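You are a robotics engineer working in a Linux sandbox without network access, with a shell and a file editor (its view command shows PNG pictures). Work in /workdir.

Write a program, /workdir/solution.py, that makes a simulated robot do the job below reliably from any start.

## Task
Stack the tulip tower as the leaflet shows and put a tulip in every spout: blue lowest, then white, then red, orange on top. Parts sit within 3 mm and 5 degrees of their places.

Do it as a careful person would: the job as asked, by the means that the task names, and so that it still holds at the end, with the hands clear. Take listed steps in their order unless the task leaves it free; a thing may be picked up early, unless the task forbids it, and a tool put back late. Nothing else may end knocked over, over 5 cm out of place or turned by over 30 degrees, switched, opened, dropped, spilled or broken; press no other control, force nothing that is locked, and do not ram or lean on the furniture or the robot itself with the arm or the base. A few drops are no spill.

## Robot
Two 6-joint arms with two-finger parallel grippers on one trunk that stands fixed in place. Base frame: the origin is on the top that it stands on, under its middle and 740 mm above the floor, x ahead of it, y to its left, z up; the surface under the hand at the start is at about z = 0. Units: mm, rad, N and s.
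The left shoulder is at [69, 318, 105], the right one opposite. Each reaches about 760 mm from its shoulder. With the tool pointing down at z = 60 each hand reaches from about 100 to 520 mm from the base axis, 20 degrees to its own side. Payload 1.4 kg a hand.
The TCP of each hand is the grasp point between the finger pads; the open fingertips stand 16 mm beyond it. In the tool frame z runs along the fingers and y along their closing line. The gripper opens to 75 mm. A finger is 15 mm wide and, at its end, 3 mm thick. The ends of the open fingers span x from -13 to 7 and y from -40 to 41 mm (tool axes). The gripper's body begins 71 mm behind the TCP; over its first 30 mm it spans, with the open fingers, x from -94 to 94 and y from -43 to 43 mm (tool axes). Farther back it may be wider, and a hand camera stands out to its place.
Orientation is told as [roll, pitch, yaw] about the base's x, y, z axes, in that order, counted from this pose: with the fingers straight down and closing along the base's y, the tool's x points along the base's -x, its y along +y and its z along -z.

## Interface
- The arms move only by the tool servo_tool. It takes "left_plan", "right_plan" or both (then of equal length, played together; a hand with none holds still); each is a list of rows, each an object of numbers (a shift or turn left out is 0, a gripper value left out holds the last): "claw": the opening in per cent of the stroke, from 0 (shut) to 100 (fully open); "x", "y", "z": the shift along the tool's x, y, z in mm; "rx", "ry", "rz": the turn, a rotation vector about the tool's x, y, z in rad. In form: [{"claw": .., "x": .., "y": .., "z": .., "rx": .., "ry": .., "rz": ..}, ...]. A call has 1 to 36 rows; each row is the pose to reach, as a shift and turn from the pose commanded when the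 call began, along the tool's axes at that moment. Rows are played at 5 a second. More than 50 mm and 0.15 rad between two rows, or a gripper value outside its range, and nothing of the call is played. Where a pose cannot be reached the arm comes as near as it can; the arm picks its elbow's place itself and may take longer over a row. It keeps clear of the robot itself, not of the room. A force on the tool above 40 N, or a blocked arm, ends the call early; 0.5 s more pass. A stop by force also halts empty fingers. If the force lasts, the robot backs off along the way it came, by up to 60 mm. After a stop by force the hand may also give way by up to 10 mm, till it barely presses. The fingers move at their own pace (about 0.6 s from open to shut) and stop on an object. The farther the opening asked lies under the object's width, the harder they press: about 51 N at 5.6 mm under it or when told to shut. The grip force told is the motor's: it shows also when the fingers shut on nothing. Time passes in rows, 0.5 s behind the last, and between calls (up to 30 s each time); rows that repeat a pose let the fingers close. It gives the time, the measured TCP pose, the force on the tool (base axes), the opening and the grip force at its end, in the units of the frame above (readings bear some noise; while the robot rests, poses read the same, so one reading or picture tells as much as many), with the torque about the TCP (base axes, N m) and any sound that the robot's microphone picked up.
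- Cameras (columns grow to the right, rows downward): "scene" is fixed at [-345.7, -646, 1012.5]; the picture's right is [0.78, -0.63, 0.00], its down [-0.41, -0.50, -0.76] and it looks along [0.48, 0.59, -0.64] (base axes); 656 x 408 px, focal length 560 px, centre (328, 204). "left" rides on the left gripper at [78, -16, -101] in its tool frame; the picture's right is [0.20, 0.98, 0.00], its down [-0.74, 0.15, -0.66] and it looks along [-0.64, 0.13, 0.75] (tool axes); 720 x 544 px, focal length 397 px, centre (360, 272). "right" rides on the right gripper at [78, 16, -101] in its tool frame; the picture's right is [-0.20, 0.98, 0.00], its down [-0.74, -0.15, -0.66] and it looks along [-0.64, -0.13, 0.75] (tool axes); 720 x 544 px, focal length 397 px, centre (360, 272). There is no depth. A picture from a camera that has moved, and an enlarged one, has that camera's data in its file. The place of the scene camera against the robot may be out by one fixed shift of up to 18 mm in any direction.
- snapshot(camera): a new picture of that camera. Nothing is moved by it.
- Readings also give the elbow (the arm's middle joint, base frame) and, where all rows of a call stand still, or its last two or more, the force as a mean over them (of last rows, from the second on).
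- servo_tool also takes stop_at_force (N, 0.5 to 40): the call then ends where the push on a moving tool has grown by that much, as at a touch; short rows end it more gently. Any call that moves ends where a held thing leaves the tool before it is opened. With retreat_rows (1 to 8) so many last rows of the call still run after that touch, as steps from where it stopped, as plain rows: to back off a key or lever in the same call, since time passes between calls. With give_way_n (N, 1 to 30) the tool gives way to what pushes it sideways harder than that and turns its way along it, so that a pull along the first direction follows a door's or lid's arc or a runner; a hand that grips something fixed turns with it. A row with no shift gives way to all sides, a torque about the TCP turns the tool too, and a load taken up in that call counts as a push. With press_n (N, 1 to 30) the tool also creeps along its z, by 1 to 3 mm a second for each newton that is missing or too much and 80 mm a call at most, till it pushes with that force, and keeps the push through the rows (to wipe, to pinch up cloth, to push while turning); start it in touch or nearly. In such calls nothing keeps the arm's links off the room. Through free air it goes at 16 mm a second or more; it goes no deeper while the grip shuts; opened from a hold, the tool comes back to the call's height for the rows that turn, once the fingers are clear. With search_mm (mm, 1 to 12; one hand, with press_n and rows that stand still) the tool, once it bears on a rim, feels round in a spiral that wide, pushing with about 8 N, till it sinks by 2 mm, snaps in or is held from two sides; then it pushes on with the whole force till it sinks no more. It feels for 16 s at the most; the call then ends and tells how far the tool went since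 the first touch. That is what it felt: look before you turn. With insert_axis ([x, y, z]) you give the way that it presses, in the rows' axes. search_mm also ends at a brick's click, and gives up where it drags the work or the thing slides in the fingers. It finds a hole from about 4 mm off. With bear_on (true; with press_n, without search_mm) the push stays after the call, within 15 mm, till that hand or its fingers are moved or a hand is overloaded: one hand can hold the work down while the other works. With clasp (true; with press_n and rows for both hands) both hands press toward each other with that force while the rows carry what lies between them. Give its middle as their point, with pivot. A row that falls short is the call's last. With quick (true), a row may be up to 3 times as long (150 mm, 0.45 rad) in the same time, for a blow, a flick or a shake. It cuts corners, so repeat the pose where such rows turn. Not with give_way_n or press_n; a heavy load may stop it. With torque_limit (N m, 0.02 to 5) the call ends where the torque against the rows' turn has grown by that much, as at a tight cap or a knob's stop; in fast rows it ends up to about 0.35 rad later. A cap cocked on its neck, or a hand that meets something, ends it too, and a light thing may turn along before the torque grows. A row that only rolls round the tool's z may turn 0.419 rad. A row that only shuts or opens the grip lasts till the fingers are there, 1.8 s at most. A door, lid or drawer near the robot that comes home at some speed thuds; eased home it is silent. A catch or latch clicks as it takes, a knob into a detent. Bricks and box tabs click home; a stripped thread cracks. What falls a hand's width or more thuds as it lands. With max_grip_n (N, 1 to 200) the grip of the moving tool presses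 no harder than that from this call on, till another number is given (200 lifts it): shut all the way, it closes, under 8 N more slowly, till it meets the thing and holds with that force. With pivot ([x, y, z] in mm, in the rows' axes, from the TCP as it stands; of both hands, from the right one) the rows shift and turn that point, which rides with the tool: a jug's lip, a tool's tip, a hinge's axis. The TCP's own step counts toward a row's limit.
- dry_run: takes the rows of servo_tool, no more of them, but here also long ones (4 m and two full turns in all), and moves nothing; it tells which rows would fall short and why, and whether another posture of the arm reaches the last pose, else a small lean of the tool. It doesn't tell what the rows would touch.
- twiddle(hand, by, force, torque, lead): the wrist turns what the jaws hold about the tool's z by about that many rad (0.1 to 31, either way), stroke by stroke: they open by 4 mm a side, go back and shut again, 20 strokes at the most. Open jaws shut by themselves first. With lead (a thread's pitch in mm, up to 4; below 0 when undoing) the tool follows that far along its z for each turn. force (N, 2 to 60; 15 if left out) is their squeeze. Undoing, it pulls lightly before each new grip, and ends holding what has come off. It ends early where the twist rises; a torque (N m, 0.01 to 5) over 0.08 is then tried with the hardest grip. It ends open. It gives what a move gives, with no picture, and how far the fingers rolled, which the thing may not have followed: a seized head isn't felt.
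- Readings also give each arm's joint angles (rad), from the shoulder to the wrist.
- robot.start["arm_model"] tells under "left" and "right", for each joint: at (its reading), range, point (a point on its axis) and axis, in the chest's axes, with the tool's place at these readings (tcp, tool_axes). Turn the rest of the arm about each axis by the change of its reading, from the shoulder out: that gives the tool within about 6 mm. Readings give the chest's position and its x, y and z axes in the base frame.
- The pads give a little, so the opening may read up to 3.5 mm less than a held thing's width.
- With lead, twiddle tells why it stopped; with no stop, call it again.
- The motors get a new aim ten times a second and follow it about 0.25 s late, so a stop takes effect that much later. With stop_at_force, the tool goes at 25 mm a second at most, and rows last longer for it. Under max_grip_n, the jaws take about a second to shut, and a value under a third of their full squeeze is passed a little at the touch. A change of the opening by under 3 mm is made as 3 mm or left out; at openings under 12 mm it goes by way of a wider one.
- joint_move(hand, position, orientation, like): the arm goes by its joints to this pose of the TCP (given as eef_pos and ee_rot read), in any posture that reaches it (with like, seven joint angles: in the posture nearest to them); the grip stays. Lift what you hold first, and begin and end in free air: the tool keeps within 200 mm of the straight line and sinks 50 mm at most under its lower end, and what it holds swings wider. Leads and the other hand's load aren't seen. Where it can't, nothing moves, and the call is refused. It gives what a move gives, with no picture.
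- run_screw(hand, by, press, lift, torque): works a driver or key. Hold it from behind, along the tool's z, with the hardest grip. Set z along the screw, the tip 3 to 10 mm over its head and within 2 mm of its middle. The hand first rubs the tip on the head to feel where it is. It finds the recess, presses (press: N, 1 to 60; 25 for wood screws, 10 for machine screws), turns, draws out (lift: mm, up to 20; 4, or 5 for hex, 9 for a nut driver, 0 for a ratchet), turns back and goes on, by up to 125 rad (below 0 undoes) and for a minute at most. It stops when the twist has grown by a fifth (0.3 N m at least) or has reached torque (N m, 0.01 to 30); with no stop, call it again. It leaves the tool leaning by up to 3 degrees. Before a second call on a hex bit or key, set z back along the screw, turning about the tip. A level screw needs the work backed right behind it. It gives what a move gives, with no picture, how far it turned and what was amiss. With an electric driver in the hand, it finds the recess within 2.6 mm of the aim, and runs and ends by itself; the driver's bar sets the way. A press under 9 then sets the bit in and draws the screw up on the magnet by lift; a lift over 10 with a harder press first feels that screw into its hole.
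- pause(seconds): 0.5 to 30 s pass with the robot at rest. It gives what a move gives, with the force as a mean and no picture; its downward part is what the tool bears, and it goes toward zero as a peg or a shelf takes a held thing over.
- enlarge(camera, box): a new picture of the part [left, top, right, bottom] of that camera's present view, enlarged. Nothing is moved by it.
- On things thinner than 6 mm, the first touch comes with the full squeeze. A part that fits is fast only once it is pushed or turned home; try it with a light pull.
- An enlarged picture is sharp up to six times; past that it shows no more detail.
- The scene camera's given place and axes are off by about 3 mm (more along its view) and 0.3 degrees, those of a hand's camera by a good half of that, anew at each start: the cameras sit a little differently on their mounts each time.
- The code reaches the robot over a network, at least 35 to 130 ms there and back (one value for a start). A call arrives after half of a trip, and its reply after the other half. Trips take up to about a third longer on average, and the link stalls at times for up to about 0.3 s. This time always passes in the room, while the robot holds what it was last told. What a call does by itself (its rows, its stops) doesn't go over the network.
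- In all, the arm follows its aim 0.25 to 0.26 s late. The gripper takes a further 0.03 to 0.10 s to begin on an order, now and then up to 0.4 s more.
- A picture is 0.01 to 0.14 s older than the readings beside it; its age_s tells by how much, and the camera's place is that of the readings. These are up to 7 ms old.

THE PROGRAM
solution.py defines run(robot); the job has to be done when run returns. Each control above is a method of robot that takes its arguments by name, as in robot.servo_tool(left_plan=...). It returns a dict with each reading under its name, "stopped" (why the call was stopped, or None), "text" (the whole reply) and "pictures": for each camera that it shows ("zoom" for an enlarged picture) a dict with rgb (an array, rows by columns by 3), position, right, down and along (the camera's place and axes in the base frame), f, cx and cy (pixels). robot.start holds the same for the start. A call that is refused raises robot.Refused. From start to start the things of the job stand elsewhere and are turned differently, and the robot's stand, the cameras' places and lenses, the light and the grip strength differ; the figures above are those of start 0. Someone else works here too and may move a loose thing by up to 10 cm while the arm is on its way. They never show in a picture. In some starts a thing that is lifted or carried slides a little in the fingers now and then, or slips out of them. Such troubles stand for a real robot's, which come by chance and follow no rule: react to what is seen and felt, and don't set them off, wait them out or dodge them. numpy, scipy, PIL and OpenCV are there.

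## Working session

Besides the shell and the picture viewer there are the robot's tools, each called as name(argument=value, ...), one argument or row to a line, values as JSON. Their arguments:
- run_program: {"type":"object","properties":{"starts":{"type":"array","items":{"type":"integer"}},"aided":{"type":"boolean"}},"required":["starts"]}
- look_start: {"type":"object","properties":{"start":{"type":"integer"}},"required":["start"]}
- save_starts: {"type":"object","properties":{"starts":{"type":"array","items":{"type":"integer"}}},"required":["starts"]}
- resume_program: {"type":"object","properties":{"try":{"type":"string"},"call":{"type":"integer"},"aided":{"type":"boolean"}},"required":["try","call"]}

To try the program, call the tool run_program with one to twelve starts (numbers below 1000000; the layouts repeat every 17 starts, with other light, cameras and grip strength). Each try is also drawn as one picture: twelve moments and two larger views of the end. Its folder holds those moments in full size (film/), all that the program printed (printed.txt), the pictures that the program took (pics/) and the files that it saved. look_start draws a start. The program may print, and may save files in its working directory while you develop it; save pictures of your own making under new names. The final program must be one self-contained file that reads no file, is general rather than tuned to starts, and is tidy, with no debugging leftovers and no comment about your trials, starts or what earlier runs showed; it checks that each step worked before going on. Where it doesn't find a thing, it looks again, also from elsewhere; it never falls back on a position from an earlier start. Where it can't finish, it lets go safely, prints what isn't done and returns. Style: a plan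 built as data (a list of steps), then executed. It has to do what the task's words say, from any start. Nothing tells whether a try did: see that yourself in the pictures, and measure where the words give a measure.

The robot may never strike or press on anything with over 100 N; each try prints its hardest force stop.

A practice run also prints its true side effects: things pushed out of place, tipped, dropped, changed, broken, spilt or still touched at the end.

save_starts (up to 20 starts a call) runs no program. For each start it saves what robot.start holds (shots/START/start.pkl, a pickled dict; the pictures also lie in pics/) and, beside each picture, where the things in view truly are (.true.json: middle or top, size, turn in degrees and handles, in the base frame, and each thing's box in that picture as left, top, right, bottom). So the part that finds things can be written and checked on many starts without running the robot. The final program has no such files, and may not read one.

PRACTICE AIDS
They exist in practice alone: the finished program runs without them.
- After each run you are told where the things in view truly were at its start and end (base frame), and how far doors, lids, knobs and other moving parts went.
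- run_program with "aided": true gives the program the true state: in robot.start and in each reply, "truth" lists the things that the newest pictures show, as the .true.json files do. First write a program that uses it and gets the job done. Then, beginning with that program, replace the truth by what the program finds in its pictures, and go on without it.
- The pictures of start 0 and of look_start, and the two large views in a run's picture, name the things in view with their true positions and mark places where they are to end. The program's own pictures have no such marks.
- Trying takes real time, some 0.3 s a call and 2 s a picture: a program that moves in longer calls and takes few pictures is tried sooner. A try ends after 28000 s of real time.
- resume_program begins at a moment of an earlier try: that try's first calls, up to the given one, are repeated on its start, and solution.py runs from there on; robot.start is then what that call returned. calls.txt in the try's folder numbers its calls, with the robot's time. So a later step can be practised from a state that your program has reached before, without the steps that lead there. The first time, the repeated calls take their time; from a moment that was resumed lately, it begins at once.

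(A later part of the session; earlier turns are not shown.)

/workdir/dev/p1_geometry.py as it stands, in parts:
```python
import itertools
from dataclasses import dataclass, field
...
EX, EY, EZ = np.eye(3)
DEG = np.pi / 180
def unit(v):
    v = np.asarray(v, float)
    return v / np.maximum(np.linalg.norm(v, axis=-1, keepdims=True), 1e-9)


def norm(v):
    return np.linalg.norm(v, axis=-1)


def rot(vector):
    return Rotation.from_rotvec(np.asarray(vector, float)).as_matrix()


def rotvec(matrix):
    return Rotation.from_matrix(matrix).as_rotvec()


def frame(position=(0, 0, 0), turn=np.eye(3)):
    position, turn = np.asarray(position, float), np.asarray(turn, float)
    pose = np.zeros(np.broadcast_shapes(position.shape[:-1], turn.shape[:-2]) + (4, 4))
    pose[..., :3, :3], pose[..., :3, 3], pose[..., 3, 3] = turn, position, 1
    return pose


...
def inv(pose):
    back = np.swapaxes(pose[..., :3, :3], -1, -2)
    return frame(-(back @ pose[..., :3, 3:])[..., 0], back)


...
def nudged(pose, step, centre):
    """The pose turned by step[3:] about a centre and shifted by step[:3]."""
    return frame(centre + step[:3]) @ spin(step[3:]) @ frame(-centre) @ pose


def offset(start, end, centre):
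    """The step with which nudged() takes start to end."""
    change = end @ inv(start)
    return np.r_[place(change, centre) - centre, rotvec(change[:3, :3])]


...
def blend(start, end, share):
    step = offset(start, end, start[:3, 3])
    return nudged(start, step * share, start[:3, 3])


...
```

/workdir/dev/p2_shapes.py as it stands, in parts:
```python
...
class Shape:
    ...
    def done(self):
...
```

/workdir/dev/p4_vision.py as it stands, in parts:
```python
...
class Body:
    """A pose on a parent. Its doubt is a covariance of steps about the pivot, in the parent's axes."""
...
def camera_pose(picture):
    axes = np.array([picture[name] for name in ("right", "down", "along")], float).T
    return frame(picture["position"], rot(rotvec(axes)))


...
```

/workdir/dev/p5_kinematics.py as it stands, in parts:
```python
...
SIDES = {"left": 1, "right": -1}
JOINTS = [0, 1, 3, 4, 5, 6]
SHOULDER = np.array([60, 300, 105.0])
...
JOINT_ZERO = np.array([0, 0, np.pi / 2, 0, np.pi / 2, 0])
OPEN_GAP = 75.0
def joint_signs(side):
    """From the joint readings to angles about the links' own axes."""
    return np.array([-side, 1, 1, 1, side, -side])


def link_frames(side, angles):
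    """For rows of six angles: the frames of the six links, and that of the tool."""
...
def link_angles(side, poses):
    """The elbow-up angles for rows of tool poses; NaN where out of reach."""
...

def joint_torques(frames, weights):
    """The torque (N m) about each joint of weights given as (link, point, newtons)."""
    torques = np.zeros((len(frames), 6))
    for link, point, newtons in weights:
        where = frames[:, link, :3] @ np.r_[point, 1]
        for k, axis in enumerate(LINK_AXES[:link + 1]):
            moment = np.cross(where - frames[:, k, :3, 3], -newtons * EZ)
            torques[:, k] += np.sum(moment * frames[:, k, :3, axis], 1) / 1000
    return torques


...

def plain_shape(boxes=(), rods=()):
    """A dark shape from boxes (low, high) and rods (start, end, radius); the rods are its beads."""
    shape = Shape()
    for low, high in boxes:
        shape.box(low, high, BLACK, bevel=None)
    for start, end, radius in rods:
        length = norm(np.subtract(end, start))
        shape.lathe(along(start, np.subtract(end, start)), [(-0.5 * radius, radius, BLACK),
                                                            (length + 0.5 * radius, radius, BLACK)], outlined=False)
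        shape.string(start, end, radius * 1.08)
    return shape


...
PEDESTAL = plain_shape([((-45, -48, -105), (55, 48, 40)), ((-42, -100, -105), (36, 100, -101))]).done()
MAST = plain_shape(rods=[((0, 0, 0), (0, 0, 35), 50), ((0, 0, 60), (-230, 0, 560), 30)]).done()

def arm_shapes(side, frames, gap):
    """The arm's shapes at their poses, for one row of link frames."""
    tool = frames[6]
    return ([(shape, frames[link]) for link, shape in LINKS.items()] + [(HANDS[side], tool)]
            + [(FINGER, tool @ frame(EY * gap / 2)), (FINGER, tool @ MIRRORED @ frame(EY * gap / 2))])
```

```bash
cd /workdir/dev; python - <<'E'
s=open('p5_kinematics.py').read()
a=s.index('def joint_torques');b=s.index('def plain_shape')
s=s[:a]+s[b:]
s=s.replace("MAST = plain_shape(rods=[((0, 0, 0), (0, 0, 35), 50), ((0, 0, 60), (-230, 0, 560), 30)]).done()",
"MAST = plain_shape(rods=[((0, 0, 0), (0, 0, 35), 46), ((-14, 0, 60), (-162, 0, 534), 24),\n                         ((-162, 0, 534), (-162, 0, 740), 28)]).done()")
open('p5_kinematics.py','w').write(s)
E
cat > p6_arm.py <<'E'


# ---------------------------------------------------------------- an arm: where it truly is, and how to move it

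class Trouble(Exception):
    """Something is not as the step expects it."""


TOOL_DOWN = np.diag([-1.0, 1, -1])
USUAL_ANGLES = np.array([0, 0.3, -0.3, 0.7, 0, 0])
FRICTION_LEAD = np.array([7, 14, 13, 12, 12, 11]) / 1000
ERROR_SIZES = np.r_[[3 * DEG] * 6, [0.008] * 6, [0.006] * 6, [0.0015] * 6,
                    10, 10, 5, [0.3 * DEG] * 3, [2.5] * 3, [0.2 * DEG] * 3, [1.2] * 3, [0.25 * DEG] * 3]
OFFSETS, GAINS, BOWS, BACKLASH, STAND, WRIST_FIT, LOCAL = (slice(k, k + 6) for k in range(0, 42, 6))


def step_pose(step):
    return frame(step[..., :3], rot(step[..., 3:]))


class Arm:
    """One arm. It learns the errors of its readings from its camera and leads its joints past their friction.

    Motor angles are those that are read and commanded; angles and poses are the true ones.
    """

    def __init__(self, robot, name):
        self.robot, self.name, self.side = robot, name, SIDES[name]
        ranges = np.array(robot.start["arm_model"][name]["range"])[JOINTS]
        self.limits = np.sort((ranges.T - JOINT_ZERO) * joint_signs(self.side), 0)
        self.errors, self.doubt = np.zeros(len(ERROR_SIZES)), np.diag(ERROR_SIZES ** 2)
        self.errors[BACKLASH] = -0.0012
        self.way, self.sag, self.slack = np.zeros(6), np.zeros(6), FRICTION_LEAD.copy()
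        self.tool = Body(self.told_pose(robot.start), pivot=np.zeros(3))
        self.camera = Body(inv(self.tool.local) @ camera_pose(robot.start["pictures"][name]), parent=self.tool)
        self.lens = robot.start["pictures"][name]
        self.motors = self.aim = link_angles(self.side, self.tool.local)[0]
        self.load = None
        self.read(robot.start)

    def told_pose(self, reply):
        turn = Rotation.from_euler("xyz", reply[self.name + "_ee_rot"]).as_matrix()
        return frame(reply[self.name + "_eef_pos"], turn @ TOOL_DOWN)

    def bend(self, motors, way, errors):
        out = motors - USUAL_ANGLES
        return errors[..., OFFSETS] + (errors[..., GAINS] + errors[..., BOWS] * out) * out + errors[..., BACKLASH] * way

    def motors_for(self, angles, way=0):
        return angles - self.bend(angles - self.errors[OFFSETS], way, self.errors)

    def frames(self, angles, errors=None):
        errors = self.errors if errors is None else errors
        frames = step_pose(errors[..., STAND])[..., None, :, :] @ link_frames(self.side, angles)
        frames[:, 6] = frames[:, 6] @ step_pose(errors[..., WRIST_FIT] + errors[..., LOCAL])
        return frames

    def solve(self, poses, margin=0.0):
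        """The angles for tool poses; NaN where they are out of reach or within margin of a joint's stop."""
        hand = step_pose(self.errors[WRIST_FIT] + self.errors[LOCAL])
        angles = link_angles(self.side, inv(step_pose(self.errors[STAND])) @ poses @ inv(hand))
        angles[~(self.leeway(angles) > margin)] = np.nan
        return angles

    def leeway(self, angles):
        """How far the nearest stop is, counting the stretched elbow and the wrist's dead point as stops."""
        motors = self.motors_for(angles)
        low, high = np.maximum(self.limits[0], [-2, -9, -1.15, -9, -1.35, -9]), np.minimum(self.limits[1], [2, 9, 9, 9, 1.35, 9])
        return np.minimum(motors - low, high - motors).min(-1) - 0.02

    def read(self, reply):
        motors = link_angles(self.side, self.told_pose(reply))[0]
        keep = np.ones(len(ERROR_SIZES))
        keep[LOCAL] = np.exp(-norm(motors - self.motors) / 0.3)
        self.errors = self.errors * keep
        self.doubt = self.doubt * np.outer(keep, keep) + np.diag((1 - keep ** 2) * ERROR_SIZES ** 2)
        self.motors, self.gap = motors, reply[self.name + "_finger_gap"]
        self.predict()

    def predict(self):
        tries = self.errors + np.r_[[0 * ERROR_SIZES], np.diag(ERROR_SIZES) * 1e-3]
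        angles = self.motors + self.bend(self.motors, self.way, tries)
        frames = self.frames(angles, tries)
        self.angles, self.links, tools = angles[0], frames[0], frames[:, 6]
        steps = np.c_[tools[1:, :3, 3] - tools[0, :3, 3], rotvec(tools[1:, :3, :3] @ tools[0, :3, :3].T)]
        self.effects = steps.T / (ERROR_SIZES * 1e-3)
        self.tool.local, self.tool.doubt = tools[0], self.effects @ self.doubt @ self.effects.T

    def learn(self):
        """Takes over what a fit has found out about the tool's pose."""
        found, expected = self.tool.local, self.effects @ self.doubt @ self.effects.T
        gain = self.doubt @ self.effects.T @ np.linalg.inv(expected)
        self.doubt = self.doubt - gain @ (expected - self.tool.doubt) @ gain.T
        for _ in range(2):
            self.errors = self.errors + gain @ offset(self.links[6], found, self.links[6, :3, 3])
            self.predict()

    def shapes(self, links=None):
        links = self.links if links is None else links
        return arm_shapes(self.side, links, self.gap)

    def take_command(self):
        """Makes the commanded pose known, by a joint move to where the hand is."""
        pose = link_frames(self.side, self.motors)[0, 6]
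        self.aim, self.way, self.sag = self.motors, np.zeros(6), np.zeros(6)
        like = np.insert(self.motors * joint_signs(self.side) + JOINT_ZERO, 2, 0)
        turn = Rotation.from_matrix(pose[:3, :3] @ TOOL_DOWN).as_euler("xyz")
        with contextlib.suppress(self.robot.Refused):
            self.robot.joint_move(hand=self.name, position=pose[:3, 3].tolist(), orientation=turn.tolist(),
                                  like=like.tolist())
        self.read(self.robot.pause(seconds=0.5))

    def play(self, aims, opening=None, **options):
        """Plays rows of commanded motor angles."""
        for first in range(0, len(aims), 36):
            batch = aims[first:first + 36]
            poses = link_frames(self.side, np.r_[[self.aim], batch])[:, 6]
            steps = inv(poses[0]) @ poses[1:]
            rows = [dict(zip(("x", "y", "z", "rx", "ry", "rz"), row))
                    for row in np.c_[steps[:, :3, 3], rotvec(steps[:, :3, :3])].tolist()]
            if opening is not None:
                rows = [dict(row, claw=float(np.clip(opening / OPEN_GAP * 100, 0, 100))) for row in rows]
            reply = self.robot.servo_tool(**{self.name + "_plan": rows}, **options)
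            self.aim = batch[-1]
            self.read(reply)
            if reply["stopped"]:
                self.take_command()
                raise Trouble(f"the {self.name} arm stopped: {reply['stopped']}")

    def drive(self, path, opening=None):
        """Goes through rows of angles, with each motor ahead by its friction."""
        aims, before, way = [self.aim], self.angles, self.way
        moved = np.zeros(6, bool)
        for angles in path:
            change = angles - before
            going = abs(change) > np.where(change * way > 0, 0.0002, 0.0012)
            way, moved = np.where(going, np.sign(change), way), moved | going
            lead = self.sag + way * self.slack
            if len(aims) == 1:
                aims.append(np.where(going, self.motors + 0.9 * lead + 0.1 * self.sag, self.aim))
            aim = np.where(going, self.motors_for(angles, way) + lead, aims[-1])
            poses = link_frames(self.side, [aims[-1], aim])[:, 6]
            step = offset(*poses, poses[0, :3, 3])
            aims += list(np.linspace(aims[-1], aim, int(max(norm(step[:3]) / 46, norm(step[3:]) / 0.135)) + 2)[1:])
            before = np.where(going, angles, before)
        turned, self.way = way * self.way < 0, way
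        self.play(np.array(aims[1:] + aims[-1:] * 2), opening)
        surprise = np.clip((self.aim - self.motors - self.sag - way * self.slack) * moved, -0.02, 0.02)
        self.slack = np.clip(self.slack + 0.2 * surprise * way * turned, 0.4 * FRICTION_LEAD, 2 * FRICTION_LEAD)
        self.sag = np.where(moved, np.clip(self.aim - self.motors - way * self.slack, -0.04, 0.04), self.sag)

    def line(self, start, end, step):
        change = offset(start, end, start[:3, 3])
        count = int(max(norm(change[:3]), 250 * norm(change[3:])) / step) + 1
        return self.solve(np.array([blend(start, end, (k + 1) / count) for k in range(count)]))

    def glide(self, pose, step=5.0):
        """Moves the tool straight to a pose, step mm a row."""
        path = self.line(self.tool.pose, pose, step)
        if np.isnan(path).any():
            raise Trouble(f"the {self.name} arm can't reach")
        self.drive(path)
E
sed -i 's/^import itertools/import contextlib\nimport itertools/' p1_geometry.py
cat > mk.sh <<'E'
#!/bin/bash
# usage: mk.sh [extra files]  -> /workdir/solution.py
cd /workdir/dev
cat $(ls p[0-9]*_*.py | sort -V) "$@" > /workdir/solution.py
python -m py_compile /workdir/solution.py && wc -l /workdir/solution.py
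E
chmod +x mk.sh
cat > x1.py <<'E'


def run(robot):
    import pickle
    np.set_printoptions(precision=1,suppress=True,linewidth=200)
    rng=np.random.default_rng(0);log=[]
    for name in SIDES:
        a=Arm(robot,name);a.take_command()
        print('sync',(a.aim-a.motors)*1e3)
        T=a.tool.pose;out=unit((T[:3,3]-SHOULDER*[1,a.side,1])*[1,1,0])
        up=nudged(T,np.r_[0,0,70,np.cross(out,EZ)*.25],T[:3,3]);a.glide(up,10)
        up=nudged(T,np.r_[-30*out+150*EZ,np.cross(out,EZ)*.7],T[:3,3]);a.glide(up,20)
        for k in range(6):
            while True:
                q=np.array([rng.uniform(-.7,.7),*rng.uniform([-.2,-.8,0,-.6,-1],[.6,.4,1.4,.6,1])]);G=a.frames(q)[0,6]
                if a.leeway(q)>.25 and 260<G[2,3]<340 and G[0,3]<450 and G[2,2]<-.4 and abs(G[1,3])>120: break
            a.drive(np.linspace(a.angles,q,14)[1:])
            for m in range(5):
                size=[0,15,3,1.5,30][m]
                G=nudged(G,np.r_[unit(rng.normal(size=3))*size,rng.normal(size=3)*size*.001],G[:3,3])
                if np.isnan(a.solve(G)).any(): break
                errs=[]
                for it in range(4):
                    if it or m: a.glide(G)
                    e=offset(a.tool.pose,G,G[:3,3]);errs.append(norm(e[:3]))
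                    log.append((name,size,it,a.solve(G)[0],a.angles,a.aim,a.motors,a.way,a.sag,a.slack))
                    if errs[-1]<.3: break
                before=a.tool.pose;a.read(robot.pause(seconds=3))
                print(name,size,np.array(errs),'creep',round(norm(before[:3,3]-a.tool.pose[:3,3]),1))
        print(a.slack*1e3,a.sag*1e3)
        a.drive(np.linspace(a.angles,a.solve(up)[0],14)[1:])
    pickle.dump(log,open('log.pkl','wb'))
E
./mk.sh x1.py
```

```text
876 /workdir/solution.py
```

run_program(
  starts=[0],
)

```text
start 0: the program ran to its end; ended at 607 s after 309 calls; force stops 0; side effects: none; picture: runs/011_start0/film.png
truly, at the start (base frame, mm): large tower tier middle [140.0, 34.0, 29.0], turned -172.0 degrees; medium tower tier middle [432.0, 218.0, 29.0], turned -9.0 degrees; small tower tier middle [513.0, 347.0, 29.0], turned -11.0 degrees; tower spire middle [331.0, 260.0, 35.0], turned 34.0 degrees; blue wooden tulip middle [198.0, 406.0, 66.0], turned -60.0 degrees; blue wooden tulip middle [273.0, -85.0, 66.0], turned -77.0 degrees; blue wooden tulip middle [301.0, 412.0, 66.0], turned -60.0 degrees; blue wooden tulip middle [238.0, -140.0, 66.0], turned -77.0 degrees; white wooden tulip middle [261.0, 389.0, 66.0], turned -60.0 degrees; white wooden tulip middle [183.0, -105.0, 66.0], turned -77.0 degrees; white wooden tulip middle [318.0, 475.0, 66.0], turned -60.0 degrees; white wooden tulip middle [328.0, -119.0, 66.0], turned -77.0 degrees; red wooden tulip middle [278.0, 452.0, 66.0], turned -60.0 degrees; red wooden tulip middle [189.0, -151.0, 66.0], turned -77.0 degrees; red wooden tulip middle [341.0, 435.0, 66.0], turned -60.0 degrees; red wooden tulip middle [228.0, -95.0, 66.0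], turned -77.0 degrees
truly, at the end (base frame, mm): large tower tier middle [140.0, 34.0, 29.0], turned -172.0 degrees; medium tower tier middle [432.0, 218.0, 29.0], turned -9.0 degrees; small tower tier middle [513.0, 347.0, 29.0], turned -11.0 degrees; tower spire middle [331.0, 260.0, 35.0], turned 34.0 degrees; blue wooden tulip middle [198.0, 406.0, 66.0], turned -60.0 degrees; blue wooden tulip middle [301.0, 412.0, 66.0], turned -60.0 degrees; white wooden tulip middle [261.0, 389.0, 66.0], turned -60.0 degrees; white wooden tulip middle [318.0, 475.0, 66.0], turned -60.0 degrees; red wooden tulip middle [278.0, 452.0, 66.0], turned -60.0 degrees; red wooden tulip middle [341.0, 435.0, 66.0], turned -60.0 degrees; yellow wooden tulip middle [238.0, 429.0, 66.0], turned -60.0 degrees; beech tulip holder middle [268.0, 419.0, 16.0], turned -60.0 degrees; beech tulip holder middle [253.0, -113.0, 16.0], turned -77.0 degrees
sync [-0.6  0.  -0.   0.   0.  -0.6]
left 0 [4.7 3.2 3.9 1.6] creep 0.3
left 15 [1.6 1.6 1.1 1.7] creep 0.2
left 3 [1.4 0.8 0.5 1.1] creep 0.2
left 1.5 [0.6 0.9 0.5 1. ] creep 0.2
left 30 [1.2 2.3 0.8 1.3] creep 0.2
left 0 [1.1 0.6 0.8 0.6] creep 0.2
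left 15 [1.3 0.7 0.6 1.5] creep 0.2
left 3 [1.2 0.9 0.4 3.7] creep 1.3
left 1.5 [2.5 1.  4.1 2.1] creep 0.5
left 30 [1.8 2.6 1.2 0.6] creep 0.3
left 0 [3.7 4.1 1.6 0.9] creep 0.2
left 15 [1.  0.6 1.  1.8] creep 0.2
left 3 [1.6 1.  2.  2.8] creep 0.2
left 1.5 [2.4 2.  5.2 0.8] creep 0.5
left 30 [2.8 1.7 2.  0.3] creep 0.4
left 0 [2.1 3.8 2.8 2.1] creep 0.5
left 15 [1.7 0.8 2.4 1.2] creep 0.3
left 3 [2.5 4.8 3.  3. ] creep 1.3
left 1.5 [1.2 0.9 1.9 1.8] creep 0.5
left 30 [1.9 0.5 1.2 1.1] creep 0.3
left 0 [2.4 0.5 0.4 0.8] creep 0.5
left 15 [0.4 1.3 1.  1.1] creep 0.7
left 3 [0.7 1.  1.2 1.5] creep 0.2
left 1.5 [1.  1.6 1.7 0.9] creep 0.4
left 30 [1.6 1.8 2.4 2.2] creep 0.5
left 0 [1.9 1.2 1.8 1.1] creep 0.9
left 15 [1.2 0.8 1.1 1.2] creep 0.4
left 3 [2.2 2.  4.  0.8] creep 0.3
left 1.5 [3.5 0.8 1.1 0.9] creep 0.3
left 30 [2.1 1.4 0.9 0.8] creep 0.1
[ 4.2 15.9 14.9 16.   9.5 10.5] [ 2.3 -7.4  1.3 -4.2  2.4  0.1]
sync [-0.   1.2 -1.3  2.2  0.  -0. ]
right 0 [5.1 1.2 0.6 0. ] creep 0.3
right 15 [0.9 0.6 1.7 1.3] creep 0.3
right 3 [0.6 1.8 1.9 0.8] creep 0.5
right 1.5 [1.  0.8 1.2 1.5] creep 0.2
right 30 [1.8 1.  0.7 0.5] creep 0.2
right 0 [1.4 1.5 1.7 0.8] creep 0.3
right 15 [1.9 1.4 4.3 3.4] creep 0.5
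right 3 [2.8 1.8 1.1 0.9] creep 0.6
right 1.5 [0.8 0.8 3.3 1.7] creep 0.3
right 30 [2.4 1.3 0.8 1.4] creep 0.2
right 0 [5.2 5.6 1.  2.2] creep 0.1
right 15 [2.9 1.  1.7 1.5] creep 0.2
right 3 [1.1 1.1 1.3 1.6] creep 0.9
right 1.5 [2.9 1.6 2.1 1.3] creep 0.2
right 30 [2.3 0.4 2.4 2. ] creep 0.5
right 0 [1.8 1.8 0.2] creep 0.6
right 15 [1.2 0.7 1.5 2.1] creep 0.8
right 3 [1.8 1.9 1.  2.5] creep 0.4
right 1.5 [1.9 0.9 0.8 0.8] creep 0.1
right 30 [2.3 3.3 1.3 0.8] creep 0.2
right 0 [3.6 1.7 3.2 1.1] creep 0.4
right 15 [1.5 1.5 2.3 2.8] creep 0.4
right 3 [3.8 4.1 4.5 0.8] creep 0.8
right 1.5 [2.3 1.9 2.2 2.9] creep 0.4
right 30 [3.1 1.3 2.2 3. ] creep 0.5
right 0 [3.1 3.6 3.6 0.4] creep 0.4
right 15 [0.7 1.1 1.1 1.2] creep 0.3
right 3 [1.3 1.6 0.8 1. ] creep 0.5
right 1.5 [1.7 1.  0.9 1.6] creep 0.3
right 30 [2.6 3.4 1.7 1.5] creep 0.1
[ 4.7 13.  12.9 15.5 12.6  8.8] [-5.  -0.8 -2.7  1.1  2.1  1.5]
```

```bash
cd /workdir/dev; python - <<'E'
import pickle,numpy as np
np.set_printoptions(precision=1,suppress=True,linewidth=220,formatter={'float':lambda x:'%5.1f'%x})
L=pickle.load(open('../runs/011_start0/log.pkl','rb'))
for k in range(1,60):
    n,size,it,tg,ang,aim,mot,way,sag,sl=L[k];p=L[k-1]
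    print('%4s'%size,it,'want',(tg-p[4])*1e3,'got',(ang-p[4])*1e3,'daim',(aim-p[5])*1e3,'lead',(aim-mot)*1e3)
E
```

```text
   0 1 want [  4.9  -6.0  -8.1  12.8  -8.8   2.7] got [  6.1   0.9 -26.2  19.5  -5.2   3.2] daim [ 21.3 -34.0  -8.1  12.8  -8.8  27.1] lead [ 10.4 -17.7  -1.4  10.3 -20.0  14.7]
   0 2 want [ -1.2  -6.9  18.1  -6.7  -3.6  -0.5] got [  1.9 -10.5  36.1 -13.7  -5.6  -0.2] daim [  0.0  -6.9  49.9 -38.2  -3.6   0.0] lead [  8.5 -14.0  10.1 -11.8 -18.1  14.9]
   0 3 want [ -3.1   3.6 -18.0   7.0   2.0  -0.3] got [ -3.8   2.0 -10.8   4.8   3.9   0.1] daim [-17.1  34.4 -42.6  35.7  31.9   0.0] lead [ -2.4  16.0 -19.3  16.7   7.5  14.7]
  15 0 want [ 19.0 -53.4  34.9   5.7 -11.2  29.0] got [ 24.3 -50.2  27.3   9.1 -20.3  33.4] daim [ 34.7 -84.8  62.4   5.7 -40.3  29.0] lead [  5.6 -16.2  13.3  13.4 -10.2  10.3]
  15 1 want [ -5.3  -3.2   7.5  -3.3   9.1  -4.4] got [ -3.8  -0.2   6.1   0.3  13.8  -4.8] daim [-18.8  -3.2   7.5 -32.9  34.6 -28.6] lead [ -7.1 -19.2  14.8 -17.5   8.2 -11.2]
  15 2 want [ -1.5  -2.9   1.5  -3.7  -4.7   0.4] got [ -3.6  -0.6   0.9  -0.5   1.5  -2.8] daim [ -1.5  -2.9   1.5  -3.7 -28.3   0.0] lead [ -5.1 -21.5  15.3 -20.7 -19.2  -8.3]
  15 3 want [  2.0  -2.3   0.5  -3.2  -6.2   3.2] got [  4.3  -5.2   0.2  -3.4 -17.2   7.6] daim [ 16.2  -2.3   0.5  -3.2  -6.2  24.4] lead [  4.4 -18.6  15.7 -20.6  -8.1   6.1]
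   3 0 want [ -6.8   5.8 -13.8  11.2  12.1  -8.4] got [ -4.8   4.7  -8.8   5.1  14.9 -12.9] daim [-20.0  38.5 -44.3  42.3  38.1 -30.7] lead [ -8.5  12.8 -17.4  14.2  12.7  -9.3]
   3 1 want [ -2.0   1.1  -5.0   6.1  -2.9   4.5] got [ -4.0   1.4  -2.8   4.3   0.4  -1.0] daim [ -2.0   1.1  -5.0   6.1 -27.8  25.0] lead [ -6.5  12.5 -19.5  16.0 -13.1  14.3]
   3 2 want [  2.0  -0.3  -2.1   1.8  -3.3   5.5] got [  3.7   4.5 -10.5  10.4  -8.4  13.3] daim [ 16.0   0.0  -2.1   1.8  -3.3   5.5] lead [  3.5   8.0 -11.1   7.5  -8.0   6.5]
   3 3 want [ -1.7  -4.8   8.4  -8.6   5.1  -7.8] got [ -4.0  -0.3   4.1  -7.8   7.7  -7.6] daim [-15.0 -33.4  40.9 -42.1  31.3 -30.5] lead [ -5.2 -22.7  23.3 -24.4  13.3 -14.0]
 1.5 0 want [  6.5   1.3  -3.3   1.9  -7.1   0.7] got [  7.1  -2.9   4.4  -3.6  -7.3  -1.6] daim [ 19.0  36.3 -37.6  35.7 -32.3   0.0] lead [  4.3  14.0 -16.2  12.5  -9.3 -12.5]
 1.5 1 want [ -0.5   4.2  -7.7   5.5   0.3   2.2] got [  0.1   2.9  -2.1   1.3   0.5  -1.9] daim [  0.0   4.2  -7.7   5.5   0.0  23.4] lead [  4.2  15.4 -21.8  16.7  -9.7  10.5]
 1.5 2 want [ -0.7   1.4  -5.6   4.2  -0.2   4.1] got [  0.2   0.6  -2.9   0.3  -0.6  -0.2] daim [  0.0   1.4  -5.6   4.2   0.0   4.1] lead [  4.0  16.2 -24.6  20.6  -9.1  14.8]
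 1.5 3 want [ -0.9   0.8  -2.8   3.9   0.4   4.4] got [ -0.0   4.8 -12.1  11.2  -1.2   8.8] daim [  0.0   0.8  -2.8   3.9   0.0   4.4] lead [  4.0  12.1 -15.2  13.4  -7.9  10.4]
  30 0 want [-19.7  77.2 -177.4  61.8  -5.9 -70.8] got [-20.5  81.1 -185.5  64.4  -1.2 -72.2] daim [-31.6  77.2 -177.4  61.8  -7.3 -95.3] lead [ -4.7   8.2  -7.1  10.8 -14.0 -10.3]
  30 1 want [  0.8  -3.9   8.1  -2.6  -4.7   1.4] got [ -0.4 -16.6  30.0 -13.3  -5.5   1.1] daim [  0.0 -40.6  45.4 -38.6  -4.7  25.3] lead [ -4.3 -13.3   5.9 -12.1 -13.2  11.5]
  30 2 want [  1.2  12.7 -21.9  10.7   0.8   0.3] got [  3.0   5.3  -8.9   2.2  -2.0   2.9] daim [ 12.7  44.3 -51.3  42.4   0.0   0.3] lead [  3.0  23.2 -34.1  25.7 -11.2   8.9]
  30 3 want [ -1.8   7.4 -13.0   8.5   2.8  -2.6] got [ -2.1  16.2 -29.3  19.5  -1.3  -0.1] daim [-13.0   7.4 -13.0   8.5  25.9 -26.6] lead [ -5.5  14.3 -17.8  14.7  13.6 -15.2]
   0 0 want [-656.6 -83.6 416.2 -568.0 723.4 -87.9] got [-658.1 -85.3 421.3 -569.5 726.8 -92.6] daim [-656.6 -118.1 450.7 -603.1 723.4 -87.9] lead [ -4.0 -16.0   9.3 -16.5  10.2 -10.5]
   0 1 want [  1.5   1.7  -5.0   1.5  -3.5   4.8] got [  2.2   0.1  -4.2   0.4  -4.2   6.1] daim [ 12.5  35.5 -37.5  36.0 -30.2  29.8] lead [  3.9  17.0 -21.6  16.7 -13.4  10.8]
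   0 2 want [ -0.8   1.6  -0.8   1.2   0.8  -1.3] got [ -0.5   3.3  -5.2   3.2  -0.3  -0.2] daim [  0.0   1.6  -0.8   1.2   0.0 -25.8] lead [  4.4  15.3 -17.2  14.7 -13.1 -12.4]
   0 3 want [ -0.3  -1.7   4.4  -2.0   1.1  -1.1] got [  1.4   0.2   1.2   0.3  -4.8  -4.0] daim [  0.0 -36.1  37.2 -37.0   0.0  -1.1] lead [  3.0 -18.6  16.4 -20.2  -8.3  -9.5]
  15 0 want [-26.0  60.9 -96.8  50.5  29.2 -17.5] got [-20.4  57.7 -91.6  47.5  20.0 -16.9] daim [-35.9  96.2 -130.9  86.4  50.5 -17.5] lead [-10.2  17.4 -20.5  16.3  19.9 -10.1]
  15 1 want [ -5.7   3.2  -5.2   3.0   9.2  -0.5] got [ -8.7   1.9  -2.4   0.9  12.9   1.0] daim [ -5.7   3.2  -5.2   3.0   9.2  -0.5] lead [ -7.1  18.7 -23.2  18.5  16.2 -11.6]
  15 2 want [  3.0   1.3  -2.8   2.1  -3.7  -1.5] got [  2.1   5.5  -8.7   5.5  -1.6  -1.9] daim [ 16.1   1.3  -2.8   2.1 -33.8  -1.5] lead [  4.4  14.6 -17.3  15.1 -13.6 -11.2]
  15 3 want [  0.9  -4.1   5.9  -3.4  -2.1   0.4] got [  1.0  -7.0  15.9 -11.9  -3.5  -0.8] daim [  0.9 -40.7  42.1 -40.5  -2.1   0.0] lead [  4.3 -16.7   6.5 -11.1 -12.2 -10.4]
   3 0 want [  9.2  -0.1   1.6  -5.1 -10.4   5.7] got [  8.2   1.2  -1.8   2.2 -15.2   8.1] daim [  9.2  -0.1   1.6  -5.1 -10.4  29.9] lead [  5.3 -18.0  10.0 -18.4  -7.5   9.0]
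   3 1 want [  1.0  -1.3   3.5  -7.3   4.7  -2.4] got [  0.3  -2.4   5.2  -5.4   7.2  -2.6] daim [  1.0  -1.3   3.5  -7.3  35.7 -26.3] lead [  6.0 -16.9   8.3 -20.2  18.6 -12.3]
   3 2 want [  0.7   1.1  -1.7  -1.9  -2.5   0.2] got [  1.3   0.8  -2.8  -1.3  -4.7  -1.6] daim [  0.7   0.0 -33.9  -1.9 -32.4   0.0] lead [  5.3 -17.7 -20.4 -20.8  -6.7 -10.8]
   3 3 want [ -0.7   0.3   1.1  -0.6   2.2   1.8] got [  0.3  -0.4  -6.7  -2.3   4.9   1.1] daim [  0.0   0.0   0.0  -0.6  31.3  24.1] lead [  5.0 -17.3 -13.7 -19.0  17.3   9.9]
 1.5 0 want [  0.5   5.3   2.8   0.5  -4.2   1.2] got [  0.1  14.8  -8.4   1.0  -1.9   2.8] daim [  0.0  41.1  27.9   0.5 -32.2   0.0] lead [  4.9   6.6  20.2 -19.5 -10.6   7.1]
 1.5 1 want [  0.4  -9.5  11.2  -0.4  -2.3  -1.6] got [  1.0 -12.6  18.5  -4.9  -1.7  -4.9] daim [  0.8 -41.1  11.2  -0.4  -2.3 -22.9] lead [  4.7 -19.5  12.9 -15.0 -11.2  -8.6]
 1.5 2 want [ -0.6   3.1  -7.2   4.5  -0.6   3.3] got [  0.2   1.2 -18.5   9.9  -4.9   4.7] daim [  0.0  33.5 -43.5  38.2  -0.6  26.2] lead [  4.5  10.4  -9.7  10.8  -6.9  10.4]
 1.5 3 want [ -0.9   1.9  11.3  -5.5   4.3  -1.4] got [  0.1  -0.8  17.8  -5.2   6.6   1.3] daim [  0.0   1.9  43.0 -37.0  33.2 -23.7] lead [  4.3  13.0  13.1 -18.5  17.3 -12.2]
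  30 0 want [-41.4 -167.7 222.4 -126.2  46.0 -34.4] got [-38.2 -163.8 212.6 -117.0  47.5 -36.6] daim [-54.4 -198.8 222.4 -126.2  46.0 -34.4] lead [ -9.5 -19.5  22.9 -27.7  15.8 -10.1]
  30 1 want [ -3.2  -3.8   9.8  -9.2  -1.5   2.2] got [ -6.7  -3.3  14.9 -12.9  -3.8   1.0] daim [ -3.2  -3.8   9.8  -9.2 -29.5  25.6] lead [ -6.0 -20.0  17.8 -24.0  -7.6  12.1]
  30 2 want [  3.5  -0.5  -5.1   3.7   2.2   1.1] got [  5.9  -3.3   1.5  -1.9   1.0   2.9] daim [ 18.2  -0.5 -34.2  35.3  29.4   1.1] lead [  3.9 -17.3 -15.5  10.7  18.3  10.3]
  30 3 want [ -2.4   2.8  -6.6   5.5   1.2  -1.8] got [ -3.1  -2.0  -0.5   0.5   1.2   1.4] daim [-16.1  35.4  -6.6   5.5   1.2 -25.6] lead [ -6.7  17.7 -21.7  15.8  18.3 -14.3]
   0 0 want [966.4 127.0 -521.3 525.7  27.8 -55.8] got [964.5 132.2 -528.3 526.0  55.1 -61.4] daim [979.8 127.0 -521.3 525.7  27.8 -55.8] lead [  6.2  12.6 -14.7  15.5  -8.9  -8.7]
   0 1 want [  1.9  -5.2   7.0  -0.2 -27.3   5.6] got [ -1.7  -6.2   9.2  -2.8 -45.1  10.1] daim [  1.9 -39.7  38.7   0.0 -54.9  30.7] lead [  9.8 -18.5  12.5  18.4 -16.3   9.5]
   0 2 want [  3.6   1.1  -2.2   2.6  17.8  -4.5] got [  7.4  -0.1  -9.1   6.8   3.1  -2.9] daim [  3.6   0.0 -33.0  -0.2  38.3 -27.8] lead [  6.0 -18.5  -9.1  11.3  16.5 -13.1]
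   0 3 want [ -3.8   1.1   6.9  -4.2  14.7  -1.7] got [ -5.5  -1.7  15.8 -10.2  20.9  -2.8] daim [-18.0   0.0  35.0 -38.0  14.7  -1.7] lead [ -4.1 -16.8   7.8 -14.1  10.3 -12.0]
  15 0 want [ 45.5  55.9 -66.4  14.7 -67.8  46.4] got [ 44.0  58.1 -69.2  16.5 -68.7  41.7] daim [ 59.0  88.2 -90.9  46.1 -94.2  70.4] lead [  8.5  11.0 -11.6  13.1 -12.8  14.3]
  15 1 want [  1.5  -2.2   2.8  -1.8   0.8   4.7] got [  3.3  -1.2   1.7  -1.1  -5.2   3.1] daim [  1.5 -35.4  26.2 -32.5   0.0   4.7] lead [  6.7 -20.9  10.6 -15.9  -7.7  15.9]
  15 2 want [ -1.8  -1.0   1.2  -0.7   6.0   1.6] got [ -3.2  -1.4  -1.4   0.4   4.7   4.4] daim [-15.9  -1.0   1.2  -0.7  26.8   1.6] lead [ -3.7 -20.5  13.2 -17.0  12.0  13.0]
  15 3 want [  1.4   0.4   2.5  -1.1   1.3  -2.9] got [  2.8  -2.8   1.9  -1.4   1.1   0.8] daim [ 14.9   0.0   2.5  -1.1   1.3 -28.7] lead [  6.1 -17.7  13.8 -16.7  12.2 -14.1]
   3 0 want [ -2.5 -11.9  33.5 -19.3   1.0  -2.4] got [ -3.0 -14.2  38.4 -16.9   3.6  -5.4] daim [-15.5 -14.7  33.5 -19.3   0.0  -2.4] lead [ -4.0 -18.1   9.0 -19.1   8.6 -11.1]
   3 1 want [  0.5   2.4  -4.9  -2.3  -2.6   3.0] got [  0.9   1.3  -2.7  -8.3  -5.0   4.7] daim [  0.0  36.0 -28.7  -2.3 -25.5  30.3] lead [ -4.8  14.2 -14.7 -13.0  -9.5  12.1]
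   3 2 want [ -0.3   1.1  -2.2   6.0   2.5  -1.7] got [ -0.7   4.8  -5.4   0.3   5.1  -3.4] daim [  0.5   1.1  -2.2  37.0  28.0 -28.3] lead [ -3.6  10.5 -11.5  21.2  11.0 -10.4]
   3 3 want [  0.3  -3.7   3.2   5.7  -2.6   1.7] got [ -1.5 -13.8  14.3   6.0   0.3   5.7] daim [  0.0 -37.8  27.9   5.7 -27.1  27.7] lead [ -2.1 -11.1  -0.4  20.9 -13.9   9.2]
 1.5 0 want [  0.4  13.4 -20.8   4.7  -3.8  -2.7] got [  0.7  17.8 -20.7   9.9  -4.5  -8.1] daim [  0.0  43.4 -41.1   4.7  -3.8 -27.0] lead [ -2.8  12.2 -18.3  15.7 -13.2  -7.4]
 1.5 1 want [ -0.3  -4.4  -0.0  -5.2   0.7   5.4] got [ -1.3   2.6 -15.2   1.5  -1.8   6.8] daim [ -1.1 -32.7   0.0 -38.5   0.0  27.6] lead [ -2.7 -20.7  -3.0 -21.9 -11.5  11.1]
 1.5 2 want [  1.0  -7.0  15.2  -6.7   2.4  -1.4] got [  1.8 -10.6   3.4  -8.1  -1.7  -0.2] daim [  0.0  -7.0  20.3  -6.7  26.3 -23.0] lead [ -4.5 -17.0  11.4 -20.5  14.1  -9.3]
 1.5 3 want [ -0.8   3.6  11.8   1.4   4.1  -1.1] got [  0.1   6.4   9.8   1.6   4.2  -3.9] daim [  1.0  34.7  11.8  37.3   4.1  -1.1] lead [ -3.6   8.8  13.5  12.9  14.1  -6.5]
  30 0 want [ 97.1 -23.8  13.4  17.8 -86.1 116.8] got [ 97.6 -20.7  17.3  19.8 -88.8 115.7] daim [109.9 -53.7  13.4  17.8 -113.4 139.0] lead [  6.3 -21.8   9.5  10.9  -8.2  14.3]
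  30 1 want [ -0.5  -3.1  -4.0  -2.0   2.6   1.1] got [  0.1 -10.6   2.9 -10.2   2.1   7.6] daim [  0.0  -3.1 -29.0 -37.8  28.9   1.1] lead [  6.2 -14.2 -19.9 -14.3  16.2   7.8]
  30 2 want [ -0.6   7.6  -6.8   8.3   0.6  -6.5] got [  2.4  10.8  -8.7   2.8   0.7  -7.4] daim [  0.0  38.8  -6.8  40.8   0.6 -29.1] lead [  3.8  11.4 -18.0  21.3  16.1 -11.5]
  30 3 want [ -3.0  -3.2   1.9   5.5  -0.1   0.9] got [ -3.7   1.7  -4.9  10.4   2.6  -2.9] daim [-13.1 -33.1  29.7   5.5   0.0   0.0] lead [ -3.2 -20.9  14.3  16.4  13.6  -8.6]
```

```bash
cd /workdir/dev; cat > x2.py <<'E'


def run(robot):
    import pickle
    np.set_printoptions(precision=1,suppress=True,linewidth=200)
    rng=np.random.default_rng(0);log=[]
    name='right'
    a=Arm(robot,name);a.take_command()
    old=a.read;last={}
    def rd(r): last['j']=(np.array(r[name+'_joint angles'])[JOINTS]-JOINT_ZERO)*joint_signs(a.side);last['r']={k:v for k,v in r.items() if k.startswith(name) or k=='time_s'};old(r)
    a.read=rd
    T=a.tool.pose;out=unit((T[:3,3]-SHOULDER*[1,a.side,1])*[1,1,0])
    up=nudged(T,np.r_[0,0,70,np.cross(out,EZ)*.25],T[:3,3]);a.glide(up,10)
    up=nudged(T,np.r_[-30*out+130*EZ,np.cross(out,EZ)*.7],T[:3,3]);a.glide(up,20)
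    def P(tag,rows):
        a.play(np.array(rows));log.append((tag,a.aim.copy(),last['j'],a.motors.copy(),last['r']))
    q0=a.motors.copy();E=np.eye(6)
    for j in range(6):
        P(('zero',j),[last['j']]*3);b=a.aim.copy()
        for k in range(1,31): P(('ramp',j),[b+E[j]*(.004+k*.0015)]*2)
    for n in (1,2,4,8,16):
        for k in range(8):
            s=np.array([1,1,-1,1,1,1])*(-1)**k
            P(('speed',n),list(np.linspace(a.aim,q0+s*.03,n+1)[1:])+[q0+s*.03]*3)
    for j in (0,1,2,3,4):
        for A in (.8,1.,1.2,1.4,1.6,1.8,2.1,2.5):
            for s in (1,-1):
                b=last['j'].copy();P(('pulse',j,A*s),[b,b+E[j]*s*A*FRICTION_LEAD[j],b,b])
    for k in range(12):
        b=q0+rng.normal(size=6)*.01
        amp=np.linspace(2.2,.6,20 if k<6 else 10)
        P(('dither',len(amp)),[b+FRICTION_LEAD*np.array([1,1,-1,1,1,1])*x*(-1)**i for i,x in enumerate(amp)]+[b,b])
    pickle.dump(log,open('log.pkl','wb'))
E
./mk.sh x2.py
```

```text
877 /workdir/solution.py
```

run_program(
  starts=[0],
)

```text
start 0: the program crashed; ended at 389 s after 311 calls; force stops 0; side effects: none; picture: runs/012_start0/film.png
truly, at the start (base frame, mm): large tower tier middle [140.0, 34.0, 29.0], turned -172.0 degrees; medium tower tier middle [432.0, 218.0, 29.0], turned -9.0 degrees; small tower tier middle [513.0, 347.0, 29.0], turned -11.0 degrees; tower spire middle [331.0, 260.0, 35.0], turned 34.0 degrees; blue wooden tulip middle [198.0, 406.0, 66.0], turned -60.0 degrees; blue wooden tulip middle [273.0, -85.0, 66.0], turned -77.0 degrees; blue wooden tulip middle [301.0, 412.0, 66.0], turned -60.0 degrees; blue wooden tulip middle [238.0, -140.0, 66.0], turned -77.0 degrees; white wooden tulip middle [261.0, 389.0, 66.0],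 turned -60.0 degrees; white wooden tulip middle [183.0, -105.0, 66.0], turned -77.0 degrees; white wooden tulip middle [318.0, 475.0, 66.0], turned -60.0 degrees; white wooden tulip middle [328.0, -119.0, 66.0], turned -77.0 degrees; red wooden tulip middle [278.0, 452.0, 66.0], turned -60.0 degrees; red wooden tulip middle [189.0, -151.0, 66.0], turned -77.0 degrees; red wooden tulip middle [341.0, 435.0, 66.0], turned -60.0 degrees; red wooden tulip middle [228.0, -95.0, 66.0], turned -77.0 degrees
truly, at the end (base frame, mm): large tower tier middle [140.0, 34.0, 29.0], turned -172.0 degrees; medium tower tier middle [432.0, 218.0, 29.0], turned -9.0 degrees; small tower tier middle [513.0, 347.0, 29.0], turned -11.0 degrees; tower spire middle [331.0, 260.0, 35.0], turned 34.0 degrees; blue wooden tulip middle [198.0, 406.0, 66.0], turned -60.0 degrees; blue wooden tulip middle [301.0, 412.0, 66.0], turned -60.0 degrees; white wooden tulip middle [261.0, 389.0, 66.0], turned -60.0 degrees; white wooden tulip middle [318.0, 475.0, 66.0], turned -60.0 degrees; white wooden tulip middle [328.0, -119.0, 66.0], turned -77.0 degrees; red wooden tulip middle [278.0, 452.0, 66.0], turned -60.0 degrees; red wooden tulip middle [341.0, 435.0, 66.0], turned -60.0 degrees; orange wooden tulip middle [313.0, -75.0, 66.0], turned -77.0 degrees; yellow wooden tulip middle [238.0, 429.0, 66.0], turned -60.0 degrees; beech tulip holder middle [253.0, -113.0, 16.0], turned -77.0 degrees; beech tulip holder middle [268.0, 419.0, 16.0], turned -60.0 degrees; tulip tower plinth middle [290.0, 150.0, 30.0], turned -90.0 degrees
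Traceback (most recent call last):
  File "solution.py", line 876, in run
    P(('dither',len(amp)),[b+FRICTION_LEAD*np.array([1,1,-1,1,1,1])*x*(-1)**i for i,x in enumerate(amp)]+[b,b])
    ~^^^^^^^^^^^^^^^^^^^^^^^^^^^^^^^^^^^^^^^^^^^^^^^^^^^^^^^^^^^^^^^^^^^^^^^^^^^^^^^^^^^^^^^^^^^^^^^^^^^^^^^^^^
  File "solution.py", line 860, in P
    a.play(np.array(rows));log.append((tag,a.aim.copy(),last['j'],a.motors.copy(),last['r']))
    ~~~~~~^^^^^^^^^^^^^^^^
  File "solution.py", line 805, in play
    reply = self.robot.servo_tool(**{self.name + "_plan": rows}, **options)
Refused: row 1 steps farther than a row can; nothing moved
```

```bash
cd /workdir/dev; python - <<'E'
import pickle,numpy as np
np.set_printoptions(precision=1,suppress=True,linewidth=220,formatter={'float':lambda x:'%4.0f'%x})
L=pickle.load(open('../runs/012_start0/log.pkl','rb'))
print('pose-vs-joint',np.std([l[2]-l[3] for l in L],0)*1e4,np.mean([l[2]-l[3] for l in L],0)*1e4)
for j in range(6):
    E=[l for l in L if l[0]==('ramp',j)];z=[l for l in L if l[0]==('zero',j)][0]
    print(j,'pos ',np.array([(l[2]-z[2])[j] for l in E])*1e3);print('  lead',np.array([(l[1]-l[2])[j] for l in E])*1e3,'others',(E[-1][2]-z[2])*1e3)
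for n in (1,2,4,8,16):
    print(n,*[(l[1]-l[2])*1e3 for l in L if l[0]==('speed',n)][:4]);print(' ',*[(l[1]-l[2])*1e3 for l in L if l[0]==('speed',n)][4:])
for j in range(5):
    print('pulse',j,np.array([(l[2]-p[2])[j] for p,l in zip(L,L[1:]) if l[0][:2]==('pulse',j)])*1e3)
for l in L:
    if l[0][0]=='dither': print(l[0],(l[1]-l[2])*1e3)
E
```

```text
Traceback (most recent call last):
  File "<stdin>", line 3, in <module>
FileNotFoundError: [Errno 2] No such file or directory: '../runs/012_start0/log.pkl'
```

```bash
cd /workdir/dev; python - <<'E'
s=open('p6_arm.py').read()
s=s.replace('''        """Plays rows of commanded motor angles."""
        for first''','''        """Plays rows of commanded motor angles, with more put between those that lie too far apart."""
        ends = np.r_[[self.aim], aims]
        steps = relative_steps(link_frames(self.side, ends)[:, 6])
        counts = np.maximum(norm(steps[:, :3]) / 46, norm(steps[:, 3:]) / 0.135).astype(int) + 2
        aims = np.concatenate([np.linspace(*pair)[1:] for pair in zip(ends, ends[1:], counts)])
        for first''')
s=s.replace('''            steps = inv(poses[0]) @ poses[1:]
            rows = [dict(zip(("x", "y", "z", "rx", "ry", "rz"), row))
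                    for row in np.c_[steps[:, :3, 3], rotvec(steps[:, :3, :3])].tolist()]
''','''            rows = [dict(zip(("x", "y", "z", "rx", "ry", "rz"), row))
                    for row in pose_step(inv(poses[0]) @ poses[1:]).tolist()]
''')
s=s.replace("steps = relative_steps(link_frames(self.side, ends)[:, 6])","poses = link_frames(self.side, ends)[:, 6]\n        steps = pose_step(inv(poses[:-1]) @ poses[1:])")
s=s.replace('''class Arm:''','''def pose_step(pose):
    return np.concatenate([pose[..., :3, 3], rotvec(pose[..., :3, :3])], -1)


class Arm:''')
s=s.replace('''            aim = np.where(going, self.motors_for(angles, way) + lead, aims[-1])
            poses = link_frames(self.side, [aims[-1], aim])[:, 6]
            step = offset(*poses, poses[0, :3, 3])
            aims += list(np.linspace(aims[-1], aim, int(max(norm(step[:3]) / 46, norm(step[3:]) / 0.135)) + 2)[1:])
''','''            aims.append(np.where(going, self.motors_for(angles, way) + lead, aims[-1]))
''')
open('p6_arm.py','w').write(s)
s=open('x2.py').read()
s=s.replace("a.play(np.array(rows));log.append((tag,a.aim.copy(),last['j'],a.motors.copy(),last['r']))","a.play(np.array(rows));log.append((tag,a.aim.copy(),last['j'],a.motors.copy(),last['r']));pickle.dump(log,open('log.pkl','wb'))")
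open('x2.py','w').write(s)
E
./mk.sh x2.py
```

```text
882 /workdir/solution.py
```

run_program(
  starts=[0],
)

```text
start 0: the program ran to its end; ended at 438 s after 322 calls; force stops 0; side effects: none; picture: runs/013_start0/film.png
truly, at the start (base frame, mm): large tower tier middle [140.0, 34.0, 29.0], turned -172.0 degrees; medium tower tier middle [432.0, 218.0, 29.0], turned -9.0 degrees; small tower tier middle [513.0, 347.0, 29.0], turned -11.0 degrees; tower spire middle [331.0, 260.0, 35.0], turned 34.0 degrees; blue wooden tulip middle [198.0, 406.0, 66.0], turned -60.0 degrees; blue wooden tulip middle [273.0, -85.0, 66.0], turned -77.0 degrees; blue wooden tulip middle [301.0, 412.0, 66.0], turned -60.0 degrees; blue wooden tulip middle [238.0, -140.0, 66.0], turned -77.0 degrees; white wooden tulip middle [261.0, 389.0, 66.0], turned -60.0 degrees; white wooden tulip middle [183.0, -105.0, 66.0], turned -77.0 degrees; white wooden tulip middle [318.0, 475.0, 66.0], turned -60.0 degrees; white wooden tulip middle [328.0, -119.0, 66.0], turned -77.0 degrees; red wooden tulip middle [278.0, 452.0, 66.0], turned -60.0 degrees; red wooden tulip middle [189.0, -151.0, 66.0], turned -77.0 degrees; red wooden tulip middle [341.0, 435.0, 66.0], turned -60.0 degrees; red wooden tulip middle [228.0, -95.0, 66.0], turned -77.0 degrees
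truly, at the end (base frame, mm): large tower tier middle [140.0, 34.0, 29.0], turned -172.0 degrees; medium tower tier middle [432.0, 218.0, 29.0], turned -9.0 degrees; small tower tier middle [513.0, 347.0, 29.0], turned -11.0 degrees; tower spire middle [331.0, 260.0, 35.0], turned 34.0 degrees; blue wooden tulip middle [198.0, 406.0, 66.0], turned -60.0 degrees; blue wooden tulip middle [301.0, 412.0, 66.0], turned -60.0 degrees; white wooden tulip middle [261.0, 389.0, 66.0], turned -60.0 degrees; white wooden tulip middle [318.0, 475.0, 66.0], turned -60.0 degrees; red wooden tulip middle [278.0, 452.0, 66.0], turned -60.0 degrees; red wooden tulip middle [341.0, 435.0, 66.0], turned -60.0 degrees; yellow wooden tulip middle [238.0, 429.0, 66.0], turned -60.0 degrees; beech tulip holder middle [268.0, 419.0, 16.0], turned -60.0 degrees; beech tulip holder middle [253.0, -113.0, 16.0], turned -77.0 degrees; tulip tower leaflet middle [625.0, 33.0, 133.0], turned -88.0 degrees
```

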